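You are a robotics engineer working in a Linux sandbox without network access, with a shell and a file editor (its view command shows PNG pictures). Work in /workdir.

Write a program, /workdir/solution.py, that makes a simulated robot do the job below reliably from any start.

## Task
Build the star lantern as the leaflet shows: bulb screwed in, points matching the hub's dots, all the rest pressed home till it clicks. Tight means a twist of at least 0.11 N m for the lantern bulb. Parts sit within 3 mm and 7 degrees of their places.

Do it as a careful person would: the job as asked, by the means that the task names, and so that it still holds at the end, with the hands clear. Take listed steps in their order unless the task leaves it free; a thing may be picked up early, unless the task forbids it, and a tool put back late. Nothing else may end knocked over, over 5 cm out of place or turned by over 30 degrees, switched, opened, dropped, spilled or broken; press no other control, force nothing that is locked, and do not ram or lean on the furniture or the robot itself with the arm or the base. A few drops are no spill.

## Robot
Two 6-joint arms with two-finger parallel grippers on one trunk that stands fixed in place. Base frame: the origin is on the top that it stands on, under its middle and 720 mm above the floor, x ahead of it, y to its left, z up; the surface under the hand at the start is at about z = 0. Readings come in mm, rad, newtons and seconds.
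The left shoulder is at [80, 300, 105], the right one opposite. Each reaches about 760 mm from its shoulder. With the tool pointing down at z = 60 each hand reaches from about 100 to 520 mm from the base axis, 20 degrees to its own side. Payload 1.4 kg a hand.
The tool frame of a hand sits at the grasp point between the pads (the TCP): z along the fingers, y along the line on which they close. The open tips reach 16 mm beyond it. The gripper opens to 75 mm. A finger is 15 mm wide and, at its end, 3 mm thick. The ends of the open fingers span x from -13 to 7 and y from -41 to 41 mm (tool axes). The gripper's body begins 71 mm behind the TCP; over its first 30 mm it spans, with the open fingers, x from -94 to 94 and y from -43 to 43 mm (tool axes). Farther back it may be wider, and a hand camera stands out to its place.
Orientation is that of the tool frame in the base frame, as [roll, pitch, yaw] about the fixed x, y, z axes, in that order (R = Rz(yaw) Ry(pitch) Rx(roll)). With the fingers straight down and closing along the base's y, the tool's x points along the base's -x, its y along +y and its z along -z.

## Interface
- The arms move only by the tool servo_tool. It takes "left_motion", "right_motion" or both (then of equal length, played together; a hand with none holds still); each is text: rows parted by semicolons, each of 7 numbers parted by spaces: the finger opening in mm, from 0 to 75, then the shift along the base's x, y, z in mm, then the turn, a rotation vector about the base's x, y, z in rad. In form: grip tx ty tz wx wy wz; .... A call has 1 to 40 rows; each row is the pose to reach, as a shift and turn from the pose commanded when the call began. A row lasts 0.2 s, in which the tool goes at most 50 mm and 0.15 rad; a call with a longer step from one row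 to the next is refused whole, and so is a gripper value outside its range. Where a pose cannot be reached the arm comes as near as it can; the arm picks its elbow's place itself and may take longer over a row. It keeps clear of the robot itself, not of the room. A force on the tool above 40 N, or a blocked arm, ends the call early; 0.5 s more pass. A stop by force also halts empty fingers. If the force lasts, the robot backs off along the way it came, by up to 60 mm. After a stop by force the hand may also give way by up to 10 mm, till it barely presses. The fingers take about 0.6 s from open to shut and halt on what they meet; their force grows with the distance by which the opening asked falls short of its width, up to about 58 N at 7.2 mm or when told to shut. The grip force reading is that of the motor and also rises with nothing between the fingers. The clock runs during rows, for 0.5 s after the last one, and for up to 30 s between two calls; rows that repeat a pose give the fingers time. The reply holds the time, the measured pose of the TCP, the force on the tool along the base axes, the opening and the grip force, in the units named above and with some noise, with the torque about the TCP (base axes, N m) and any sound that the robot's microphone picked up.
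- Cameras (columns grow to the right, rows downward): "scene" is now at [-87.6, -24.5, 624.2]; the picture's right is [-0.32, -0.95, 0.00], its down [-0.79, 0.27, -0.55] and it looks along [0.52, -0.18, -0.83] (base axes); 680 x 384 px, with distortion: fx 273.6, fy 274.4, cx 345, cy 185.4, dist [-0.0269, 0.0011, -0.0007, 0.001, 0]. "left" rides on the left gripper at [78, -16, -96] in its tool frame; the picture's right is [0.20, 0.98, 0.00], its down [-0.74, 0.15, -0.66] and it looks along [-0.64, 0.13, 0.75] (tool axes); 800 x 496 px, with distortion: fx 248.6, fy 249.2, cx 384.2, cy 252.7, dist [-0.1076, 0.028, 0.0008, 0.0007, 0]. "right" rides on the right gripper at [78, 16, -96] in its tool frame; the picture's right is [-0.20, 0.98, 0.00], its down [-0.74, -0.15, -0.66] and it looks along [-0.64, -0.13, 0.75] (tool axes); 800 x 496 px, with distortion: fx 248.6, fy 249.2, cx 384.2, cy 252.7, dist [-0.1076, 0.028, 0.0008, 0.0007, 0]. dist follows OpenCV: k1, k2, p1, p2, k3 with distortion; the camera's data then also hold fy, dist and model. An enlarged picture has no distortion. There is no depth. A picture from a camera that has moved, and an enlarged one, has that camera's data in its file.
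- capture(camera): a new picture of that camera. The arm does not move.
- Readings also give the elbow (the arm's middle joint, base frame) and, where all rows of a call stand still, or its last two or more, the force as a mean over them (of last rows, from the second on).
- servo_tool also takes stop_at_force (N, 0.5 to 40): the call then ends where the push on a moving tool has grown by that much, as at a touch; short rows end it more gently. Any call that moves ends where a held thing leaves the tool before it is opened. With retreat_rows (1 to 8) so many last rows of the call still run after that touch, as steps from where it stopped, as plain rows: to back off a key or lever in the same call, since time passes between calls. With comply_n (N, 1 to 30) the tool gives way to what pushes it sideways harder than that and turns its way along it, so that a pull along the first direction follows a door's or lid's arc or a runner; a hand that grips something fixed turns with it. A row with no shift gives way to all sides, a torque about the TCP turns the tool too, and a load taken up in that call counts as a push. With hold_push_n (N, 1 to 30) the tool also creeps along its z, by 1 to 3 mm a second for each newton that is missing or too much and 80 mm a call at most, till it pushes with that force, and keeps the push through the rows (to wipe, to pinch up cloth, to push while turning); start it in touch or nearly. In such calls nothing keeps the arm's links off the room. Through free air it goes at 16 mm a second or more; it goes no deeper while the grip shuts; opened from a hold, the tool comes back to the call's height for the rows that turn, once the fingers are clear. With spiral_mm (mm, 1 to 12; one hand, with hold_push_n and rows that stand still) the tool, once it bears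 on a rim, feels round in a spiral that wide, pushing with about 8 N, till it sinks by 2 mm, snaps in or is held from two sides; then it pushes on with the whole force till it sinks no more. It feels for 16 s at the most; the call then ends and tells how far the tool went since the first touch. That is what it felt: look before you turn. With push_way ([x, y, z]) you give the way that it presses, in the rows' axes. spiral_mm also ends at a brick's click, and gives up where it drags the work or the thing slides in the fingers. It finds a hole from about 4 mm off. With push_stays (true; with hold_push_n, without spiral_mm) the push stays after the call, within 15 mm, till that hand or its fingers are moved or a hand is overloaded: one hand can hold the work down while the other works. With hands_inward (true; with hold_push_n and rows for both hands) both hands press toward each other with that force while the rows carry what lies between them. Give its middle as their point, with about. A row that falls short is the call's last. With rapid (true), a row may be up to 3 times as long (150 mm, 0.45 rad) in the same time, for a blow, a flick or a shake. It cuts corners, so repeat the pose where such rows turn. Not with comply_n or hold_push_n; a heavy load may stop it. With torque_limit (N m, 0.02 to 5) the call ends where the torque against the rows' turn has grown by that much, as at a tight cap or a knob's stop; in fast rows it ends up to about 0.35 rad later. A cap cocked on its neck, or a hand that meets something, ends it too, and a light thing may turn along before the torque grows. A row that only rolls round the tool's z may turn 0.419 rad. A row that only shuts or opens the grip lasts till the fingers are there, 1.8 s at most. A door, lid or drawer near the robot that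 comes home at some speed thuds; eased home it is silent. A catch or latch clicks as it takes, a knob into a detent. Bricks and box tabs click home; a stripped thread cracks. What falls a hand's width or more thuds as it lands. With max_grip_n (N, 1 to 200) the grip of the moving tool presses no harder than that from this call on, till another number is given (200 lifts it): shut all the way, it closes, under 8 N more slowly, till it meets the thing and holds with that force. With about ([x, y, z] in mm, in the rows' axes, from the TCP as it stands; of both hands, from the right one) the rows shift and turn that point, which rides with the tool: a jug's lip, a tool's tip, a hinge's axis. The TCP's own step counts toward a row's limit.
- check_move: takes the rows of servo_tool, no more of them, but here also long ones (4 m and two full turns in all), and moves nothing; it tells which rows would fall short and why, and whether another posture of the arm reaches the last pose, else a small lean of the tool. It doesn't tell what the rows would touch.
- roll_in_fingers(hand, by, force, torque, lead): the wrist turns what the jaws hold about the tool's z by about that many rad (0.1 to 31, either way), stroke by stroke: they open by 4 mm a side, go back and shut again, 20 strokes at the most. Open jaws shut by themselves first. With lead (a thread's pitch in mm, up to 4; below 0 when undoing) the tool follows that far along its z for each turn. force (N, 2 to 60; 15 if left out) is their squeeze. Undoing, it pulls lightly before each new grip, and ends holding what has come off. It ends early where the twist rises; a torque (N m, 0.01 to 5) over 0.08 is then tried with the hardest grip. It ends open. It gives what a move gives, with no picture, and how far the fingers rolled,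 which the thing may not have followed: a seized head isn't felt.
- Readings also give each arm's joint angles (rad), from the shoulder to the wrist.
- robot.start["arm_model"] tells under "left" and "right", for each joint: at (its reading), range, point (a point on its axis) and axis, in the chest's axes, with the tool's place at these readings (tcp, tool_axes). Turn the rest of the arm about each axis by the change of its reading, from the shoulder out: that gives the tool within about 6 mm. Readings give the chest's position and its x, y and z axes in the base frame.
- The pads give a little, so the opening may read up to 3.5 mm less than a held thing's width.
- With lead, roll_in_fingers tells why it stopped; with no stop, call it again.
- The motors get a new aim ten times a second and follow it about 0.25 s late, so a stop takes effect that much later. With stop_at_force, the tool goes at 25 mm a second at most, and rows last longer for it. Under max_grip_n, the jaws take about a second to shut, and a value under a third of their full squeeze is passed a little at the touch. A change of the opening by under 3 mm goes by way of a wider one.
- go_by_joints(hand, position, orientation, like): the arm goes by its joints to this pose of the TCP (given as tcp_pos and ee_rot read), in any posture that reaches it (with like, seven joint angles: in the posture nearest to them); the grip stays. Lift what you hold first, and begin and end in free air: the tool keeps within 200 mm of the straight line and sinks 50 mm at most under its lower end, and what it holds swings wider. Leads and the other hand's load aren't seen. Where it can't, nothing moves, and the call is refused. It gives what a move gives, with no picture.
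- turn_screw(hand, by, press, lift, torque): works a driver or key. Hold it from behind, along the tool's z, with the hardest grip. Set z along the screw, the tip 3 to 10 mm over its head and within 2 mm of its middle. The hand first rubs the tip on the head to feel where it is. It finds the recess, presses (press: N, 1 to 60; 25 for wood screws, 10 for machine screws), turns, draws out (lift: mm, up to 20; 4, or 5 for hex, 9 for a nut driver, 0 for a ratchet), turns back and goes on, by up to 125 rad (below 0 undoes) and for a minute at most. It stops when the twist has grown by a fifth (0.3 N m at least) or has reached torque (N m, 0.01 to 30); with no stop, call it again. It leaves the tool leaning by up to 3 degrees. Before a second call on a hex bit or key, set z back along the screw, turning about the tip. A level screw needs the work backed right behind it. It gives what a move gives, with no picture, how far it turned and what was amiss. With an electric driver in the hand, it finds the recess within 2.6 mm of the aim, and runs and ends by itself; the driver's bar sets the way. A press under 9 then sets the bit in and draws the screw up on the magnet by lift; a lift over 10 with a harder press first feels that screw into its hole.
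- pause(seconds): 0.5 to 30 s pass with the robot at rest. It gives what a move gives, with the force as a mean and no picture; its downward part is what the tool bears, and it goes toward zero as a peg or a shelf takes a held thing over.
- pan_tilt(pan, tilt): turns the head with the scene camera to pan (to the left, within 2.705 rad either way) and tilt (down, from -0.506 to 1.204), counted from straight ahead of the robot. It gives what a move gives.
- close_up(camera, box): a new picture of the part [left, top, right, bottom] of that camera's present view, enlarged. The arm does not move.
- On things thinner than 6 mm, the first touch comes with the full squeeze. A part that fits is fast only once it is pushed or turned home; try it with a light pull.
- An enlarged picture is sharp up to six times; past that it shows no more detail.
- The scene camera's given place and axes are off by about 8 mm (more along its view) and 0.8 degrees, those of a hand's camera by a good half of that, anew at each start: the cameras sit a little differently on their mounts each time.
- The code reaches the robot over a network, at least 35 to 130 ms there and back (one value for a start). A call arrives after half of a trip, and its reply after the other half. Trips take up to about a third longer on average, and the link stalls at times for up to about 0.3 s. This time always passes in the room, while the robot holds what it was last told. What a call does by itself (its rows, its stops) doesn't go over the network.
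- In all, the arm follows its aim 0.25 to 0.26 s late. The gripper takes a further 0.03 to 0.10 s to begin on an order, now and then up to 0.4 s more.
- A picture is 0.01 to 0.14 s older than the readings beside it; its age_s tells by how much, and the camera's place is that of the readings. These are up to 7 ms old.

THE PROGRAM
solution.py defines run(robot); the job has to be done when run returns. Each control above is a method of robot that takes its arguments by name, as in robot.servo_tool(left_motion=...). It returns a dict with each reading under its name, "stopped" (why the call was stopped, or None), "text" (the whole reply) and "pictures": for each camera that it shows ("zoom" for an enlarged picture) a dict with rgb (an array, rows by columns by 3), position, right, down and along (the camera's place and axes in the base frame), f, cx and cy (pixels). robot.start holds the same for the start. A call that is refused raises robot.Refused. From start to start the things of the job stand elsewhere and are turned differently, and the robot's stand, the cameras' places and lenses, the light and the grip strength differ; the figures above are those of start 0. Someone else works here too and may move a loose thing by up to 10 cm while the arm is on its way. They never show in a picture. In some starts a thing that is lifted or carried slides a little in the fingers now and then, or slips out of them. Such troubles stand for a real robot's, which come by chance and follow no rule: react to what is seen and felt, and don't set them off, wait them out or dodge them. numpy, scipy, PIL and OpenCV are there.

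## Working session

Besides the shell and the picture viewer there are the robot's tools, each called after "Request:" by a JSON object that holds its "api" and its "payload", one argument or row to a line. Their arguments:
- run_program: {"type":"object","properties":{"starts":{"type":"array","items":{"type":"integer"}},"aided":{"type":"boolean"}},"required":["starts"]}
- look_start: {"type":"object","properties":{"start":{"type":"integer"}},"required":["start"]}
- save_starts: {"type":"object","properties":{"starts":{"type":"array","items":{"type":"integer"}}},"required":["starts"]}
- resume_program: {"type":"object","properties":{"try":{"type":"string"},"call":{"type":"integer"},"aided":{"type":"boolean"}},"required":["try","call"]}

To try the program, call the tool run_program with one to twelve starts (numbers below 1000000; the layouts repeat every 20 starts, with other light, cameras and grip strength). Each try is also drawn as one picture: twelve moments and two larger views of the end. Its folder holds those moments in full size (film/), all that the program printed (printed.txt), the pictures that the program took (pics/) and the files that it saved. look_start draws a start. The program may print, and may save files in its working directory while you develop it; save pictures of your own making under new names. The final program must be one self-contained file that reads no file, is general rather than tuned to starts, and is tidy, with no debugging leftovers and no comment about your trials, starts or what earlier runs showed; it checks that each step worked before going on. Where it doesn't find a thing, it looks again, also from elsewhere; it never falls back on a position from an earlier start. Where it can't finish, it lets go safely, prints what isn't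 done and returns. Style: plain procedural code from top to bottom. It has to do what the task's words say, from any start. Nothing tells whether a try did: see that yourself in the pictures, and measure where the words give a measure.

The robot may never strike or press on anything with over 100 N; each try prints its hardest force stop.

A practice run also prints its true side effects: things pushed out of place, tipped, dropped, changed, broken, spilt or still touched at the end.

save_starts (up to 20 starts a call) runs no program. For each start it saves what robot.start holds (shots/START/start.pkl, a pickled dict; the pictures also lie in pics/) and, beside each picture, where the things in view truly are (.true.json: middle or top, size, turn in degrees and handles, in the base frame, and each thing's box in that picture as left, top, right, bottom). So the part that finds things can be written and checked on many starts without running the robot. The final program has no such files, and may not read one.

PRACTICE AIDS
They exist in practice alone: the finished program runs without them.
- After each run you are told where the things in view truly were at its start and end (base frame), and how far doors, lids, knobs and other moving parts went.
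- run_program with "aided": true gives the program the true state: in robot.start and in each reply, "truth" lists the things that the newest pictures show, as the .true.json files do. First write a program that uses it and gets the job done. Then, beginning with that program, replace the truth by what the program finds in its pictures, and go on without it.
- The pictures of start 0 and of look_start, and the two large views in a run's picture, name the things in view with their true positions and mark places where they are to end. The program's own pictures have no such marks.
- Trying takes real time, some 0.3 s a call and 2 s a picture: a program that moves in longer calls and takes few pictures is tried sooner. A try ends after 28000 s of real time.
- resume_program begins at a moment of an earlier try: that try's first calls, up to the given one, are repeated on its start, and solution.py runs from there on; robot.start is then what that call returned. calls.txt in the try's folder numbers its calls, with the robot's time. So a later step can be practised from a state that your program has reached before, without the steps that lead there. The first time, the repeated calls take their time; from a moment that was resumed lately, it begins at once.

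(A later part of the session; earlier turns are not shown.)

```bash
cd /workdir/dev; cat a_geo.py b_kit.py
```

```text
import functools
import math

import cv2
import numpy as np
from scipy.spatial.transform import Rotation

cv2.setNumThreads(1)


# ---------------------------------------------------------------- frames (4 x 4, mm and rad)

UP = np.array([0.0, 0.0, 1.0])


def frame(place=(0, 0, 0), turn=(0, 0, 0)):
    T = np.eye(4)
    T[:3, :3] = Rotation.from_rotvec(np.array(turn, float)).as_matrix()
    T[:3, 3] = place
    return T


def shift(x=0.0, y=0.0, z=0.0):
    T = np.eye(4)
    T[:3, 3] = x, y, z
    return T


def spin(axis, degrees):
    i, j = {"x": (1, 2), "y": (2, 0), "z": (0, 1)}[axis]
    c, s = math.cos(math.radians(degrees)), math.sin(math.radians(degrees))
    T = np.eye(4)
    T[i, i], T[i, j], T[j, i], T[j, j] = c, -s, s, c
    return T


def inv(T):
    U = np.eye(4)
    U[:3, :3] = T[:3, :3].T
    U[:3, 3] = -T[:3, :3].T @ T[:3, 3]
    return U


def apply(T, points):
    return np.asarray(points, float) @ T[:3, :3].T + T[:3, 3]


def turn_of(T):
    return Rotation.from_matrix(T[:3, :3]).as_rotvec()


def norm(v):
    return float(np.linalg.norm(v))


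def unit(v):
    return v / (np.linalg.norm(v, axis=-1, keepdims=True) + 1e-12)


def angle(a, b):
    return math.degrees(math.acos(np.clip(unit(np.asarray(a, float)) @ unit(np.asarray(b, float)), -1, 1)))


def yaw_of(T):
    return math.degrees(math.atan2(T[1, 0], T[0, 0]))


def wrap(degrees, period=360.0):
    return (degrees + period / 2) % period - period / 2


def turn_between(a, b):
    """The smallest turn, as a rotation vector, that takes direction a to direction b."""
    return unit(np.cross(a, b)) * math.radians(angle(a, b))


def turned(T, turn, about):
    return frame(about, turn) @ shift(*-np.asarray(about, float)) @ T


# ---------------------------------------------------------------- meshes

ANY, WHITE, GOLD, RED, GREEN, PINK, BLUE, DARK, METAL, WOOD = range(10)


def loft(rings, colours, sharp=None):
    """Quads between rings of equal length. The rings run anticlockwise about the way in which the outer skin goes."""
    rings = np.array(rings, float)
    m, n = rings.shape[:2]
    index = np.arange(m * n).reshape(m, n)
    ahead = np.roll(index, -1, 1)
    quads = np.stack([index[:-1], ahead[:-1], ahead[1:], index[1:]], -1).reshape(-1, 4)
    face = np.arange((m - 1) * n).reshape(m - 1, n)
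    across = np.stack([index[1:-1], ahead[1:-1], face[1:], face[:-1]], -1).reshape(-1, 4)
    along = np.stack([index[1:], index[:-1], face, np.roll(face, 1, 1)], -1).reshape(-1, 4)
    creases = np.isin(np.repeat(np.arange(1, m - 1), n), range(m) if sharp is None else sharp)
    return dict(points=rings.reshape(-1, 3), quads=quads, colour=np.repeat(np.broadcast_to(colours, m - 1), n),
                edges=np.vstack([across, along]), crease=np.r_[creases, np.full(len(along), n <= 6)])


def lathe(profile, colours, sharp=None, n=24, at=np.eye(4)):
    a = np.arange(n) * 2 * np.pi / n
    return loft([apply(at, np.c_[r * np.cos(a), r * np.sin(a), np.full(n, z)]) for r, z in profile], colours, sharp)


def level(outline, z):
    return np.c_[outline, np.full(len(outline), z)]


def prism(outline, low, high, colour, sharp=None):
    middle = np.broadcast_to(np.mean(outline, 0), np.shape(outline))
    return loft([level(middle, low), level(outline, low), level(outline, high), level(middle, high)], colour, sharp)


def oblong(x0, x1, half):
    return np.array([[x0, -half], [x1, -half], [x1, half], [x0, half]], float)


def disc(x, y, z, r, colour, around):
    return lathe([(r + 0.3, z + 0.02), (r, z + 0.03), (0, z + 0.04)], [around, colour], n=12, at=shift(x, y))


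def wire(a, b, r, colour):
    a, b = np.array(a, float), np.array(b, float)
    at = frame(a, turn_between([0, 0, 1], b - a))
    return lathe([(r, z) for z in np.linspace(0, norm(b - a), 2 + int(abs(b[2] - a[2]) / 3))], colour, [], 8, at)


def moved(mesh, T):
    return dict(mesh, points=apply(T, mesh["points"]))


def join(*pieces):
    points, quads, edges, p, q = [], [], [], 0, 0
    for piece in pieces:
        points.append(piece["points"])
        quads.append(piece["quads"] + p)
        edges.append(piece["edges"] + [p, p, q, q])
        p, q = p + len(piece["points"]), q + len(piece["quads"])
    return dict(points=np.vstack(points), quads=np.vstack(quads), edges=np.vstack(edges),
                colour=np.concatenate([piece["colour"] for piece in pieces]),
                crease=np.concatenate([piece["crease"] for piece in pieces]))


from a_geo import *
# ---------------------------------------------------------------- the kit
# The hub's frame lies under its middle on the board, x toward the red side. A point's frame lies under the middle of
# its broad end, x toward its tip. A tassel's and the loop's lie under the square hole, x away from the star.

BOARD_TOP = 9.0
FAR_WALL, SIDE_WALL = 372.0, 640.0
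LEAFLET, SHIRT = (174.0, -524.0, -98.0), (178.0, -30.0, 175.0)  # behind the board: near edge, right end, left end
SIDE_COLOURS = (RED, GOLD, GREEN, GREEN, GOLD)


def hub_mesh():
    corners = np.radians(36 + 72 * np.arange(5))
    pieces = [prism(61.8 * np.c_[np.cos(corners), np.sin(corners)], 0.7, 5, WHITE),
              lathe([(32, 5), (32, 19.6), (29, 19.6), (29, 5)], WHITE, n=32),
              lathe([(7, 5), (7, 18.3), (5.7, 18.3), (5.7, 5)], METAL, n=16)]
    for s in (-1, 1):
        pieces.append(lathe([(8.7, 5), (8.7, 14.9), (6.3, 14.9), (6.3, 5)], WHITE, n=20, at=shift(y=18.5 * s)))
        for k, colour in enumerate(SIDE_COLOURS):
            pieces.append(moved(disc(45, 22.5 * s, 5.3, 3.55, colour, WHITE), spin("z", 72 * k)))
            pieces.append(lathe([(3, 5), (3, 11.9), (2, 12.8), (0, 12.8)], WHITE, [2], 10, spin("z", 72 * k) @ shift(41.5, 8 * s)))
    return join(*pieces)


def point_mesh(colour):
    rim = np.array([[0, -27], [13.5, -27], [73.7, -4.9], [73.7, 4.9], [13.5, 27], [0, 27]], float)
    trim = level(rim + 0.36 * np.array([[-1, -1], [0, -1], [1, -1], [1, 1], [0, 1], [-1, 1]]), 15.75)
    apex, ridge = [14, 0, 25.2], [54, 0, 16]
    roof = loft(np.linspace(level(np.array([rim[0], rim[1], ridge[:2], rim[4], rim[5]]), 15.6), np.tile([14, 0, 24.7], (5, 1)), 5), colour)
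    roof["crease"][:] = False
    pieces = [prism(rim, 0.1, 15.6, colour, [1]), prism(oblong(-17.5, 0, 16.15), 5.3, 10.85, colour), roof]
    pieces += [disc(-9.4, y, 10.85, 3.3, DARK, colour) for y in (-8, 8)]
    pieces += [wire(trim[k], trim[k - 1], 1, GOLD) for k in range(6)]
    pieces += [wire(trim[k], apex, 1, GOLD) for k in (0, 1, 4, 5)] + [wire(apex, ridge, 1, GOLD)]
    if colour != GOLD:
        pieces.append(loft([level(oblong(64 - half, 64 + half, half), z) for half, z in ((2.5, 15.6), (2.5, 20.6), (1.6, 21.6), (0, 21.6))],
                           GOLD, [2]))
    return join(*pieces)


def eye_mesh():
    outer, inner = oblong(-6.85, 6.85, 6.85), oblong(-2.8, 2.8, 2.8)
    between = (outer + inner) / 2
    return loft([level(between, 0.4), level(outer, 0.4), level(outer, 9.5), level(inner, 9.5), level(inner, 0.4),
                 level(between, 0.4)], GOLD)


TASSEL_AXIS = shift(z=-4.3) @ spin("y", 90)


def tassel_mesh():
    body = [(0, 14), (4, 14), (6.9, 16), (6.9, 23.3), (6.2, 23.3), (6.2, 26.8), (6, 26.8), (9.8, 37.9), (12.4, 65), (0, 65)]
    return join(eye_mesh(), prism(oblong(6.85, 17.8, 1.85), 1.2, 4.2, GOLD, []),
                lathe(body, [PINK] * 3 + [GOLD] * 3 + [PINK] * 3, [3, 6, 8], 16, TASSEL_AXIS))


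def loop_mesh():
    hoop = [(10, 0.8), (12.1, 0.8), (12.1, 3.7), (8.4, 3.7), (8.4, 0.8), (10, 0.8)]
    return join(eye_mesh(), lathe(hoop, GOLD, at=shift(17.5)))


def finger_mesh(gap):
    """Both fingers in the tool's frame, up to where they meet the gripper's body."""
    pieces = []
    for s in (1, -1):
        rings = []
        for z, back, front, thick, inset in ((-58, -75, 8.5, 27, 3), (-40, -51, 8.4, 16.9, 1.6), (-12, -26.5, 7.6, 6.3, 0),
                                             (15, -6.2, 7, 2.2, 0), (16, -4.2, 5, 1.9, 0)):
            y = gap / 2 + inset
            section = np.array([[back, y], [front, y], [front, gap / 2 + thick], [back, y + 1.5]]) * [1, s]
            rings.append(level(section[::s], z))
        pieces.append(loft(rings + [np.tile(rings[-1].mean(0), (4, 1))], DARK))
        pieces[-1]["crease"][:] = False
    return join(*pieces)


def board_mesh():
    """The board with the pins round the hub, its cups and its posts, in the hub's frame."""
    pieces = [prism(oblong(-158, 162, 380), -BOARD_TOP, 0, DARK)]
    for k in range(5):
        pieces += [lathe([(3.1, 0), (3.1, 4.8), (0, 4.8)], WOOD, n=8, at=spin("z", 72 * k) @ shift(53.5, y)) for y in (-32, 32)]
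    pieces += [lathe([(10, 0), (10, high), (0, high)], WOOD, n=12, at=shift(110, y)) for y, high in ((-190, 12), (-255, 8), (-320, 8))]
    pieces += [moved(prism(oblong(-6, 6, 6), 0, 19, WOOD), shift(-70, y)) for y in (-200, -265)]
    pieces.append(moved(prism(oblong(-17, 17, 6), 0, 15, WOOD), shift(-107, -330)))
    return join(*pieces)


def leaflet_mesh():
    near, right, left = LEAFLET
    ys = np.linspace(left, right, 9)
    section = np.c_[np.repeat([0, 2], len(ys)), np.r_[ys, ys[::-1]]]
    return loft([level(section + [near + 0.36 * z, 0], z) for z in np.linspace(25, 266, 7)], WHITE)


HUB, BOARD, LEAFLET_SHEET = hub_mesh(), board_mesh(), leaflet_mesh()
MESH = {
    "hub": HUB,
    "bulb": lathe([(0, 0), (2.9, 0), (5, 1.7), (5, 10), (6, 10), (9, 12), (9, 26), (7.5, 31), (4, 34), (0, 34)],
                  [METAL] * 3 + [WHITE] * 6, [3, 8]),
    "battery": lathe([(0, 0.4), (6, 0.4), (6, 19.3), (6, 28), (2.2, 28), (2.2, 29.4), (0, 29.4)], [BLUE] * 2 + [METAL] * 4, [2, 3]),
    "red point": point_mesh(RED),
    "yellow point": point_mesh(GOLD),
    "green point": point_mesh(GREEN),
    "ring": lathe([(40, 0.6), (49.2, 0.6), (49.2, 2.4), (35.6, 2.4), (35.6, 19.4), (32.2, 19.4), (32.2, 0.6), (40, 0.6)],
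                  GOLD, [2, 4, 5], 32),
    "dome": join(lathe([(0, 0), (39, 0), (39, 27.2), (36.9, 33.6), (27, 40), (16, 44), (0, 45)], WHITE, [], 32),
                 lathe([(8.7, 43), (8.7, 55.4), (4.7, 59.5), (0, 59.5)], RED, [], 16)),
    "tassel": tassel_mesh(),
    "loop": loop_mesh(),
}
# For fitting edges; those of the bulb's glass are often in deep shade.
EDGES = dict(MESH, bulb=dict(MESH["bulb"], colour=np.full(len(MESH["bulb"]["colour"]), METAL)))
MIDDLE = {kind: (mesh["points"].min(0) + mesh["points"].max(0)) / 2 for kind, mesh in MESH.items()}
RADIUS = {kind: np.linalg.norm(mesh["points"] - MIDDLE[kind], axis=1).max() for kind, mesh in MESH.items()}
ROUND = ("bulb", "battery", "ring", "dome")


def point_seat(side):
    return spin("z", 72 * side) @ shift(50.8)


# The leaflet's steps in their order, each with its seat in the hub's frame.
STEPS = [("bulb", shift(z=10.5)), ("battery", shift(0, -18.5, 5)), ("battery", shift(0, 18.5, 5)),
         ("red point", point_seat(0)), ("yellow point", point_seat(1)), ("yellow point", point_seat(4)),
         ("green point", point_seat(2)), ("green point", point_seat(3)), ("ring", shift(z=13)), ("dome", shift(z=16.3)),
         ("tassel", point_seat(2) @ shift(64, 0, 16)), ("tassel", point_seat(3) @ shift(64, 0, 16)),
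         ("loop", point_seat(0) @ shift(64, 0, 16))]


def resting(kind, attitude):
    """The pose of a part that lies so turned on the level z = 0, with its middle over the origin."""
    x, y, _ = apply(attitude, MIDDLE[kind])
    return shift(-x, -y, -apply(attitude, MESH[kind]["points"])[:, 2].min()) @ attitude


def ways_to_lie(kind):
    """The poses in which a part may be found: for each attitude a list of them, every 20 degrees round."""
    attitudes = [np.eye(4)]
    if kind == "tassel":
        attitudes = [spin("y", -5) @ spin("x", roll) for roll in (0, 70, -70, 180)] + [spin("y", 90)]
    elif kind in ("bulb", "battery"):
        attitudes.append(spin("y", 90))
    return [[resting(kind, spin("z", yaw) @ attitude) for yaw in (range(0, 360, 20) if kind not in ROUND or attitude[2, 2] < 0.5 else [0])]
            for attitude in attitudes]
```

```bash
cd /workdir/dev; cat c_vis.py d_arm.py
```

```text
from a_geo import *
# ---------------------------------------------------------------- pictures

def ramp(v, zero, one):
    return np.clip((v - np.float32(zero)) / np.float32(one - zero), 0, 1)


def colour_maps(rgb):
    """How well each pixel fits each colour of the kit, from 0 to 1."""
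    rgb = cv2.GaussianBlur(rgb, (0, 0), 0.8)
    (red, green, blue), (hue, sat, val) = cv2.split(rgb), cv2.split(cv2.cvtColor(rgb, cv2.COLOR_RGB2HSV))
    hue = np.where(hue > 290, hue - 360, hue)
    lit = ramp(val, 10, 25)

    def band(a, b, c, d, pale, full):
        return ramp(hue, a, b) * ramp(hue, d, c) * ramp(sat, pale, full) * lit

    maps = np.ones((10,) + hue.shape, np.float32)
    maps[GOLD] = band(26, 34, 56, 66, 0.58, 0.72)
    maps[RED] = band(-14, -8, 12, 22, 0.45, 0.62)
    maps[GREEN] = band(62, 85, 170, 190, 0.14, 0.28)
    maps[WHITE] = ramp(sat, 0.45, 0.35) * ramp(val, 70, 110) * (1 - band(60, 75, 170, 190, 0.12, 0.22))
    maps[PINK] = band(-50, -38, -14, -8, 0.35, 0.5)
    maps[BLUE] = ramp((blue - green) / (blue + green + 10), 0.02, 0.07) * ramp(blue / (red + 1), 0.68, 0.85)
    maps[DARK] = ramp(val, 110, 60)
    maps[METAL] = ramp(sat, 0.7, 0.45)
    maps[WOOD] = band(12, 22, 38, 46, 0.25, 0.38) * ramp(sat, 0.74, 0.62)
    return maps


def make_view(picture):
    rgb = picture["rgb"].astype(np.float32)
    log = np.log(cv2.GaussianBlur(rgb, (0, 0), 0.9) + 14)
    grey = log.mean(2, keepdims=True)
    return dict(f=picture["f"], centre=np.array([picture["cx"], picture["cy"]]), rgb=picture["rgb"],
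                size=np.array(rgb.shape[1::-1]), tone=2 * log - 1.3 * grey, maps=colour_maps(rgb))


def pixels(view, points):
    """Pixels of points that are given in the camera's frame."""
    return view["centre"] + view["f"] * points[..., :2] / np.maximum(points[..., 2:], 5)


def facing(points, quads):
    corners = points[quads]
    normals = unit(np.cross(corners[:, 2] - corners[:, 0], corners[:, 3] - corners[:, 1]))
    return normals, np.einsum("ij,ij->i", normals, corners.mean(1)) < -1e-6


def hidden(spots, points, quads, margin):
    """Which spots lie behind one of the quads (all in the camera's frame)."""
    quads = quads[facing(points, quads)[1] & (points[quads, 2].min(1) > 5)]
    if not len(quads) or not len(spots):
        return np.zeros(len(spots), bool)
    flat, aim = points[:, :2] / np.maximum(points[:, 2:], 5), spots[:, :2] / spots[:, 2:]
    low, high = flat[quads].min(1), flat[quads].max(1)
    i, j = np.nonzero((aim[:, None, 0] >= low[:, 0]) & (aim[:, None, 0] <= high[:, 0]) &
                      (aim[:, None, 1] >= low[:, 1]) & (aim[:, None, 1] <= high[:, 1]))
    covered = np.zeros(len(spots), bool)
    for corners in ([0, 1, 2], [0, 2, 3]):
        tri = quads[j][:, corners]
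        d = flat[tri] - aim[i, None]
        e = np.roll(d, -1, 1)
        w = np.roll(d[..., 0] * e[..., 1] - d[..., 1] * e[..., 0], -1, 1)
        total = w.sum(1)
        inside = (w <= 0).all(1) & (total < -1e-12)
        depth = total[inside] / (w[inside] / points[tri[inside], 2]).sum(1)
        covered[i[inside][depth < spots[i[inside], 2] - margin]] = True
    return covered


def outline(view, mesh, T, covers=(), count=420):
    """Spots on the visible edges of a mesh at T (camera frame), with their normals in the picture and the colours
    to be expected on either side."""
    points = apply(T, mesh["points"])
    normals, front = facing(points, mesh["quads"])
    a, b, left, right = mesh["edges"].T
    colour = mesh["colour"]
    bent = np.einsum("ij,ij->i", normals[left], normals[right]) < 0.87
    rim = front[left] != front[right]
    sight = -unit(points[a])
    open_ = np.minimum(np.einsum("ij,ij->i", normals[left], sight), np.einsum("ij,ij->i", normals[right], sight)) > 0.1
    crease = open_ & mesh["crease"] & (bent | (colour[left] != colour[right]))
    real = np.abs(normals).sum(1) > 0.5
    at = pixels(view, points)
    shown = ((np.maximum(at[a], at[b]) > 0) & (np.minimum(at[a], at[b]) < view["size"])).all(1)
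    used = np.flatnonzero((rim | crease) & real[left] & real[right] & shown & (np.minimum(points[a, 2], points[b, 2]) > 10))
    span = at[b[used]] - at[a[used]]
    ends = np.cumsum(np.linalg.norm(span, axis=1))
    marks = np.arange(1.0, ends[-1], max(3.0, ends[-1] / (1.5 * count))) if len(used) else np.zeros(0)
    k = np.searchsorted(ends, marks)
    edge, part = used[k], 1 - (ends[k] - marks) / np.linalg.norm(span[k], axis=1)
    spots = points[a[edge]] * (1 - part[:, None]) + points[b[edge]] * part[:, None]
    normal = unit(span[k]) @ [[0, -1], [1, 0]]
    inner, outer = np.where(front[left[edge]], colour[left[edge]], ANY), np.where(front[right[edge]], colour[right[edge]], ANY)
    flip = ~front[left[edge]]
    inner, outer, normal[flip] = np.where(flip, outer, inner), np.where(flip, ANY, outer), -normal[flip]
    place = pixels(view, spots)
    keep = ((place > 3) & (place < view["size"] - 4)).all(1)
    aside = np.c_[normal, np.zeros(len(spots))] * spots[:, 2:] / view["f"]
    keep[keep] = ~hidden((spots - aside * rim[edge, None])[keep], points, mesh["quads"], 0.6)
    for other, U in covers:
        for side in (-4, 4):
            keep[keep] = ~hidden((spots + side * aside)[keep], apply(U, other["points"]), other["quads"], 0.0)
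    return dict(spots=apply(inv(T), spots[keep]), normal=normal[keep], inner=inner[keep], outer=outer[keep],
                edge=edge[keep], part=part[keep], share=keep.mean() if len(keep) else 0.0)


def read_at(image, places):
    places = places.astype(np.float32)
    return cv2.remap(image, places[..., 0], places[..., 1], cv2.INTER_LINEAR, borderMode=cv2.BORDER_REPLICATE)


def edge_candidates(view, line, T, reach):
    """Along each spot's normal: where the picture has edges, and how well their colours fit."""
    place, normal = pixels(view, apply(T, line["spots"])), line["normal"]
    steps = np.arange(-reach - 3, reach + 4)
    path = place[:, None] + steps[None, :, None] * normal[:, None]
    side = (normal @ [[0, 1], [-1, 0]])[:, None] * 1.5
    tone = (read_at(view["tone"], path) + read_at(view["tone"], path + side) + read_at(view["tone"], path - side)) / 3
    slope = np.linalg.norm(tone[:, 2:] - tone[:, :-2], axis=2)
    before, here, after = slope[:, 1:-3], slope[:, 2:-2], slope[:, 3:-1]
    offset = steps[3:-3] + np.clip(0.5 * (before - after) / np.minimum(before - 2 * here + after, -1e-6), -0.5, 0.5)
    fit = np.ones(here.shape, np.float32)
    for colour in np.unique(np.r_[line["inner"], line["outer"]]):
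        rows = (line["inner"] == colour) | (line["outer"] == colour)
        if colour != ANY:
            seen = read_at(view["maps"][colour], path[rows])
            inside, outside = np.maximum(seen[:, 6:], seen[:, 5:-1]), np.maximum(seen[:, :-6], seen[:, 1:-5])
            is_in, is_out = (line["inner"][rows] == colour)[:, None], (line["outer"][rows] == colour)[:, None]
            fit[rows] *= np.where(is_in, 0.08 + 0.92 * inside, 1) * np.where(is_out, 0.08 + 0.92 * outside, 1)
            if colour not in (DARK, METAL):
                fit[rows] *= np.where(is_in & ~is_out, 1 - 0.5 * seen[:, :-6], 1)
    worth = np.where((here > before) & (here >= after), ramp(here, 0.012, 0.09) * (0.7 + 0.3 * ramp(here, 0.1, 0.4)), 0)
    return place, offset, worth * fit


def pick_edges(offset, worth, now, width):
    score = worth * np.exp(-0.5 * ((offset - now[:, None]) / width) ** 2)
    rows, best = np.arange(len(now)), score.argmax(1)
    return offset[rows, best] - now, score[rows, best]


def fit_pose(view, mesh, T, stiff=None, reaches=(14, 7, 4), covers=(), prior=None):
    """Moves T (camera frame) till the mesh's edges lie on the picture's. stiff is the information matrix that ties
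    it to the prior, for a shift and turn in the prior's axes. Gives the pose, the share of edges found and the
    information matrix of the picture alone."""
    prior = T if prior is None else prior
    stiff = spread(30, 20) if stiff is None else stiff
    quality, known = 0.0, np.zeros((6, 6))
    for reach in reaches:
        line = outline(view, mesh, T, covers)
        if len(line["spots"]) < 12:
            return T, 0.0, np.zeros((6, 6))
        place, offset, worth = edge_candidates(view, line, T, reach)
        for width in np.geomspace(0.7 * reach, max(1.0, 0.22 * reach), 5):
            points = apply(T, line["spots"])
            miss, weight = pick_edges(offset, worth, ((pixels(view, points) - place) * line["normal"]).sum(1), width)
            pull = np.c_[line["normal"], -(line["normal"] * points[:, :2]).sum(1) / points[:, 2]] * view["f"] / points[:, 2:]
            pull = pull @ T[:3, :3]
            J = np.c_[pull, np.cross(line["spots"], pull)]
            weight = weight * min(1.0, 60 / len(weight)) / max(1.0, 0.5 * width) ** 2
            known = J.T @ (J * weight[:, None])
            off = inv(prior) @ T
            step = np.linalg.solve(known + stiff, J.T @ (weight * miss) - stiff @ np.r_[off[:3, 3], turn_of(off)])
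            T = T @ frame(step[:3], step[3:])
        now = ((pixels(view, apply(T, line["spots"])) - place) * line["normal"]).sum(1)
        quality = float(pick_edges(offset, worth, now, 1.6)[1].mean())
    return T, quality, known


def spread(mm, degrees):
    return np.diag(1 / np.r_[np.broadcast_to(mm, 3), np.radians(np.broadcast_to(degrees, 3))] ** 2)


def paint(view, mesh, T, scale, canvas=None):
    """The mesh at T (camera frame) as a picture of colour numbers."""
    if canvas is None:
        canvas = np.zeros(np.round(view["size"][::-1] * scale).astype(int), np.uint8)
    points = apply(T, mesh["points"])
    shown = np.flatnonzero(facing(points, mesh["quads"])[1] & (points[mesh["quads"], 2].min(1) > 5))
    corners = np.round(((pixels(view, points) + 0.5) * scale - 0.5) * 8).astype(np.int32)[mesh["quads"]]
    for i in shown[np.argsort(-points[mesh["quads"][shown], 2].mean(1))]:
        cv2.fillConvexPoly(canvas, corners[i], int(mesh["colour"][i]), shift=3)
    return canvas


from b_kit import *
from c_vis import *
# ---------------------------------------------------------------- the arms

HANDS = ("left", "right")
MIRROR = {"left": -1, "right": 1}
LOWEST = np.array([-2.0, -1.0, 0.55, -1.535, 0.3, -2.059])
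HIGHEST = np.array([2.0, 2.059, 3.0, 1.535, 2.84, 2.059])
UPPER_ARM, FOREARM, WRIST_LINK, ELBOW_BEND = 264.0, 252.24, 74.1, 0.2402
WRIST_TO_TOOL = np.array([44.0, 0.0, 166.2])
STIFFNESS = np.array([80.0, 80.0, 80.0, 10.0, 10.0, 10.0])
FRICTION_LAG = np.array([4.0, 13.0, 8.0, 8.0, 7.5, 5.0]) * 1e-3
DOWN = np.diag([-1.0, 1.0, -1.0, 1.0])


def shoulder(hand):
    return np.array([60.0, -300.0 * MIRROR[hand], 105.1])


def tool_at(hand, q):
    pitch = q[1] + q[2] + q[3]
    bends = np.array([q[1], q[1] + q[2] - ELBOW_BEND, pitch])
    links = np.array([UPPER_ARM, FOREARM, WRIST_LINK])
    q = np.degrees(q)
    return (shift(*shoulder(hand)) @ spin("z", q[0]) @ shift(20 + links @ np.sin(bends), 0, links @ np.cos(bends)) @
            spin("y", math.degrees(pitch)) @ spin("x", MIRROR[hand] * (q[4] - 90)) @ spin("z", MIRROR[hand] * q[5]) @
            shift(*WRIST_TO_TOOL))


def joints_for(hand, T):
    """The joint angles that put the tool at T (one pose or many); not numbers beyond the arm's length."""
    x, y, z = (T[..., :3, 3] - T[..., :3, :3] @ WRIST_TO_TOOL - shoulder(hand)).T
    swing = np.arctan2(y, x)
    aside = np.cos(swing) * T[..., 1, :3].T - np.sin(swing) * T[..., 0, :3].T
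    pitch = np.arctan2(np.cos(swing) * T[..., 0, 2] + np.sin(swing) * T[..., 1, 2], T[..., 2, 2]) % (2 * np.pi)
    out, up = np.hypot(x, y) - 20 - WRIST_LINK * np.sin(pitch), z - WRIST_LINK * np.cos(pitch)
    cosine = (out * out + up * up - UPPER_ARM ** 2 - FOREARM ** 2) / (2 * UPPER_ARM * FOREARM)
    elbow = np.arccos(np.where(np.abs(cosine) <= 1, cosine, np.nan))
    lift = np.arctan2(out, up) - np.arctan2(FOREARM * np.sin(elbow), UPPER_ARM + FOREARM * np.cos(elbow))
    return np.array([swing, lift, elbow + ELBOW_BEND, pitch - lift - elbow - ELBOW_BEND,
                     np.pi / 2 - MIRROR[hand] * np.arcsin(np.clip(aside[2], -1, 1)), MIRROR[hand] * np.arctan2(aside[0], aside[1])]).T


def joint_room(q):
    """How far the nearest joint is from its limit; below 0 where the arm can't get there."""
    return np.fmax(np.minimum(q - LOWEST, HIGHEST - q).min(-1), -1.0)


def jacobian(hand, q, point):
    """How a point that rides with the tool (tool's frame) shifts, and the tool turns, per rad of each joint."""
    T = tool_at(hand, q)
    columns = []
    for step in np.eye(6) * 1e-5:
        U = tool_at(hand, q + step)
        W = U[:3, :3] @ T[:3, :3].T
        columns.append(np.r_[apply(U, point) - apply(T, point), W[2, 1], W[0, 2], W[1, 0]] / 1e-5)
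    return np.array(columns).T


# ---------------------------------------------------------------- calibration
# One vector holds what differs from the readings: for each arm its joints' offsets, their sag under weight and its
# camera's seat; the scene camera's seat; and the hub's x, y and yaw. Every sight of the hub refines it.

OFFSET = {"left": slice(0, 6), "right": slice(16, 22)}
SAG = {"left": slice(6, 10), "right": slice(22, 26)}
SEAT = {"left": slice(10, 16), "right": slice(26, 32), "scene": slice(32, 38)}
HUB_PLACE = slice(38, 41)


def first_doubts():
    arm = np.r_[np.radians([1.5, 2, 2, 3, 3, 3]), np.radians([1, 1, 1.5, 1.5]), 5, 5, 6, np.radians([0.5] * 3)]
    return np.diag(np.r_[arm, arm, 6, 6, 10, np.radians([0.7] * 3), 30, 30, 0.1] ** 2)


def joint_errors(hand, q, cal):
    _, lift, elbow, wrist, side, _ = q.T
    forearm, pitch = np.sin(lift + elbow - ELBOW_BEND), np.sin(lift + elbow + wrist)
    levers = np.array([np.sin(lift) + 0.7 * forearm + 0.3 * pitch, forearm + 0.4 * pitch, pitch, -np.cos(side)]).T
    return cal[OFFSET[hand]] + (cal[SAG[hand]] * levers) @ np.eye(6)[1:5]


def true_tool(hand, q, cal):
    return tool_at(hand, q + joint_errors(hand, q, cal))


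def true_joints(hand, T, cal):
    """The readings at which the tool truly is at T."""
    q = joints_for(hand, T)
    return q - joint_errors(hand, q - cal[OFFSET[hand]], cal)


def hub_pose(cal):
    x, y, yaw = cal[HUB_PLACE]
    return shift(x, y, BOARD_TOP) @ spin("z", math.degrees(yaw))


def camera_pose(view, cal):
    seat = frame(cal[SEAT[view["camera"]]][:3], cal[SEAT[view["camera"]]][3:])
    if view["camera"] == "scene":
        return view["given"] @ seat
    return true_tool(view["camera"], view["joints"], cal) @ view["mount"] @ seat


def learn(job, view, expected, seen, known, play):
    """Refines the calibration by a pose that was seen in a view. expected gives that pose for a calibration, known is
    the picture's information, and play tells whether the joints' backlash lies in between."""
    def miss(cal):
        off = inv(seen) @ expected(cal)
        return np.r_[off[:3, 3], turn_of(off)]

    cal = job["cal"]
    for _ in range(2):
        here = miss(cal)
        J = np.array([(miss(cal + step) - here) / 1e-5 for step in np.eye(len(cal)) * 1e-5]).T
        noise = np.linalg.inv(known + spread(50, 30)) + np.linalg.inv(spread(0.3, 0.1))
        if play:
            noise += J[:, OFFSET[view["camera"]]] @ J[:, OFFSET[view["camera"]]].T * 0.003 ** 2
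        gain = job["doubts"] @ J.T @ np.linalg.inv(J @ job["doubts"] @ J.T + noise)
        cal = job["cal"] - gain @ (here + J @ (job["cal"] - cal))
    job["cal"], job["doubts"] = cal, job["doubts"] - gain @ J @ job["doubts"]
    view["pose"] = camera_pose(view, cal)


def learn_from_hub(job, view, seen, known):
    learn(job, view, lambda cal: inv(camera_pose(view, cal)) @ hub_pose(cal), seen, known, view["camera"] != "scene")


# ---------------------------------------------------------------- moving

def read_pose(reading, hand):
    T = shift(*reading[hand + "_tcp_pos"])
    T[:3, :3] = Rotation.from_euler("xyz", reading[hand + "_ee_rot"]).as_matrix()
    return T


def joints(job, hand):
    return joints_for(hand, read_pose(job["reading"], hand))


def tool(job, hand):
    return true_tool(hand, joints(job, hand), job["cal"])


def gap(job, hand):
    return job["reading"][hand + "_finger_gap"]


def listen(job, reply):
    job["clicks"] += any(line.startswith("heard") and ("snap" in line or "click" in line) for line in reply["text"].splitlines())
    dbg_reading(job, reply)
    return reply


def take_reading(job, reading):
    job["reading"] = listen(job, reading)
    return reading


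def play_rows(job, hand, aims, grip=None, **options):
    """Commands a row of joint aims, and tells whether it ran to its end. The commanded pose is kept as its lead over
    the readings."""
    arm = job[hand]
    grips = np.broadcast_to(np.clip(arm["grip"] if grip is None else grip, 0, 75), len(aims))
    before = joints(job, hand)
    origin = tool_at(hand, before + arm["lead"])
    rows = []
    for aim, opening in zip(aims, grips):
        T = tool_at(hand, aim)
        rows.append(" ".join("%.4f" % v for v in (opening, *(T[:3, 3] - origin[:3, 3]), *turn_of(T @ inv(origin)))))
    try:
        reading = take_reading(job, job["robot"].servo_tool(**{hand + "_motion": ";".join(rows)}, **options))
    except job["robot"].Refused:
        dbg_note("REFUSED", rows)
        return False
    whole = not reading["stopped"] and "out of reach" not in reading["text"]
    arm["grip"] = float(grips[-1])
    arm["lead"] = aims[-1] - joints(job, hand) if whole else np.zeros(6)
    return whole


def play_path(job, hand, aims, grip=None):
    """Commands any number of joint aims, in calls that turn the tool by less than half a turn."""
    poses = [tool_at(hand, q) for q in aims]
    turn = sum(norm(turn_of(b @ inv(a))) for a, b in zip(poses, poses[1:]))
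    pieces = np.array_split(aims, math.ceil(len(aims) / (40 if turn < 2.7 else 20)))
    return all(play_rows(job, hand, piece, grip) for piece in pieces)


def glide(job, hand, path, grip=None, mm=45.0, rad=0.13, ease=True):
    """Moves through free air along a path of joint angles, each joint led by what its friction holds it back."""
    arm = job[hand]
    start = joints(job, hand)
    fine = np.vstack([np.linspace(a, b, 2 + int(np.abs(b - a).max() / 0.02))[1:] for a, b in zip([start, *path], path)])
    leads, lead, last = [], np.clip(arm["lead"], -1.3 * FRICTION_LAG, 1.3 * FRICTION_LAG), start
    for q in fine:
        lead = np.where(np.abs(q - last) > 2e-4 + 0.04 * np.abs(q - last).max(), np.sign(q - last) * FRICTION_LAG, lead)
        leads.append(lead)
        last = q
    aims = np.vstack([start + arm["lead"], fine + leads])
    poses = np.array([tool_at(hand, q) for q in aims])
    turns = np.arccos(np.clip((np.einsum("ijk,ijk->i", poses[1:, :3, :3], poses[:-1, :3, :3]) - 1) / 2, -1, 1))
    paces = [np.linalg.norm(np.diff(poses[:, :3, 3], axis=0), axis=1) / mm, turns / rad, np.abs(np.diff(aims, axis=0)).max(1) / 0.16]
    clock = np.r_[0, np.cumsum(np.max(paces, 0) + 1e-9)]
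    ticks = np.linspace(0, clock[-1], 1 + math.ceil(clock[-1]))[1:]
    if ease and clock[-1] > 0.5:
        ticks = np.r_[ticks[:-1], clock[-1] - 0.25 * ticks[0], clock[-1]]
    if not play_path(job, hand, np.array([np.interp(ticks, clock, aims[:, j]) for j in range(6)]).T, grip):
        return False
    went = joints(job, hand) - start
    trust = np.where(np.abs(went) > 0.06, 0.6, 0.2 * (np.abs(went) > 0.003))
    arm["lead"] = np.clip(arm["lead"] + trust * (leads[-1] - arm["lead"]), -2.5 * FRICTION_LAG, 2.5 * FRICTION_LAG)
    return True


def line_to(job, hand, T):
    """Joint angles along the straight way from the tool's true pose to T; None if the arm can't follow it."""
    now = tool(job, hand)
    way, turn = T[:3, 3] - now[:3, 3], turn_of(T @ inv(now))
    path = [true_joints(hand, shift(*way * k) @ turned(now, turn * k, now[:3, 3]), job["cal"])
            for k in np.linspace(0, 1, 2 + int(norm(way) / 15 + norm(turn) / 0.1))[1:]]
    return path if min(map(joint_room, path)) > min(0.01, joint_room(joints(job, hand)) - 0.01) else None


def bear_on(job, hand, steps, point):
    """Moves in touch with the work. Each step gives the tool's pose, the force that a point of it (tool's frame) is to
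    put on the work, and the rows that it takes. The soft joints are led by the torque of that force."""
    aims, last = [joints(job, hand) + job[hand]["lead"]], joints(job, hand)
    lag = np.clip(job[hand]["lead"], -FRICTION_LAG, FRICTION_LAG)
    for T, force, rows in steps:
        q = true_joints(hand, T, job["cal"])
        if joint_room(q) < 0.005:
            return False
        lag = np.where(np.abs(q - last) > 0.001, np.sign(q - last) * FRICTION_LAG, lag)
        aim = q + lag + jacobian(hand, q, point)[:3].T @ force / 1000 / STIFFNESS
        step = inv(tool_at(hand, aims[-1])) @ tool_at(hand, aim)
        aims += list(np.linspace(aims[-1], aim, 1 + max(rows, math.ceil(norm(step[:3, 3]) / 35), math.ceil(norm(turn_of(step)) / 0.125)))[1:])
        last = q
    return play_path(job, hand, np.array(aims[1:]))


def set_grip(job, hand, opening, **options):
    return any(play_rows(job, hand, [joints(job, hand) + job[hand]["lead"]], opening, **options) for _ in range(3))


# ---------------------------------------------------------------- looking

def given_pose(picture):
    pose = np.eye(4)
    pose[:3] = np.c_[picture["right"], picture["down"], picture["along"], picture["position"]]
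    return frame(pose[:3, 3], turn_of(pose))


def camera_now(job, camera):
    """A view without a picture: where the camera is at present."""
    view = dict(camera=camera, given=job["scene_pose"])
    if camera != "scene":
        view.update(joints=joints(job, camera), mount=job[camera]["mount"])
    view["pose"] = camera_pose(view, job["cal"])
    return view


def enlarge(job, camera, low, high):
    """A view of this box of the camera's picture, at most six times enlarged; taken again if the arm was still swaying."""
    size = np.array(job["robot"].start["pictures"][camera]["rgb"].shape[1::-1])
    low, high = np.maximum(low, 0), np.minimum(high, size)
    if (high - low < 8).any():
        return None
    half = np.maximum(high - low, size / 6) / 2
    middle = np.clip((low + high) / 2, half, size - half)
    box = [int(v) for v in (*np.ceil(middle - half), *np.floor(middle + half))]
    for _ in range(4):
        picture = listen(job, job["robot"].close_up(camera=camera, box=box))["pictures"]["zoom"]
        if camera == "scene":
            job["scene_pose"] = given_pose(picture)
        if camera == "scene" or math.dist(picture["position"], (read_pose(job["reading"], camera) @ job[camera]["mount"])[:3, 3]) < 2.2:
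            break
        dbg_skip(picture)
        take_reading(job, job["robot"].pause(seconds=0.8))
    view = dict(camera_now(job, camera), **make_view(picture))
    dbg_view(job, view, picture)
    return view


def look(job, camera, points, margin):
    """An enlarged view that holds the points (base frame) with a margin in mm; None if they are out of sight."""
    lens = job["robot"].start["pictures"][camera]
    local = apply(inv(camera_now(job, camera)["pose"]), np.reshape(points, (-1, 3)))
    local = local[local[:, 2] > 15]
    if not len(local):
        return None
    flat = local[:, :2] / local[:, 2:]
    flat = np.vstack([flat + s * margin / local[:, 2:] for s in (-1, 1)])
    r2 = np.minimum((flat ** 2).sum(1, keepdims=True), 3)
    place = flat * (1 + lens["dist"][0] * r2 + lens["dist"][1] * r2 ** 2) * lens["f"] + [lens["cx"], lens["cy"]]
    return enlarge(job, camera, place.min(0), place.max(0))


def scene_view(job, place, width):
    """Turns the head to a place and takes a view that is about so many mm wide there."""
    lens = job["robot"].start["pictures"]["scene"]
    x, y, z = sight = np.asarray(place, float) - [lens["position"][0], 0, lens["position"][2]]
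    take_reading(job, job["robot"].pan_tilt(pan=math.atan2(y, x), tilt=min(1.2, math.atan2(-z, math.hypot(x, y)))))
    half = np.array([0.5, 0.283]) * lens["f"] * width / norm(sight)
    return enlarge(job, "scene", [lens["cx"], lens["cy"]] - half, [lens["cx"], lens["cy"]] + half)
```

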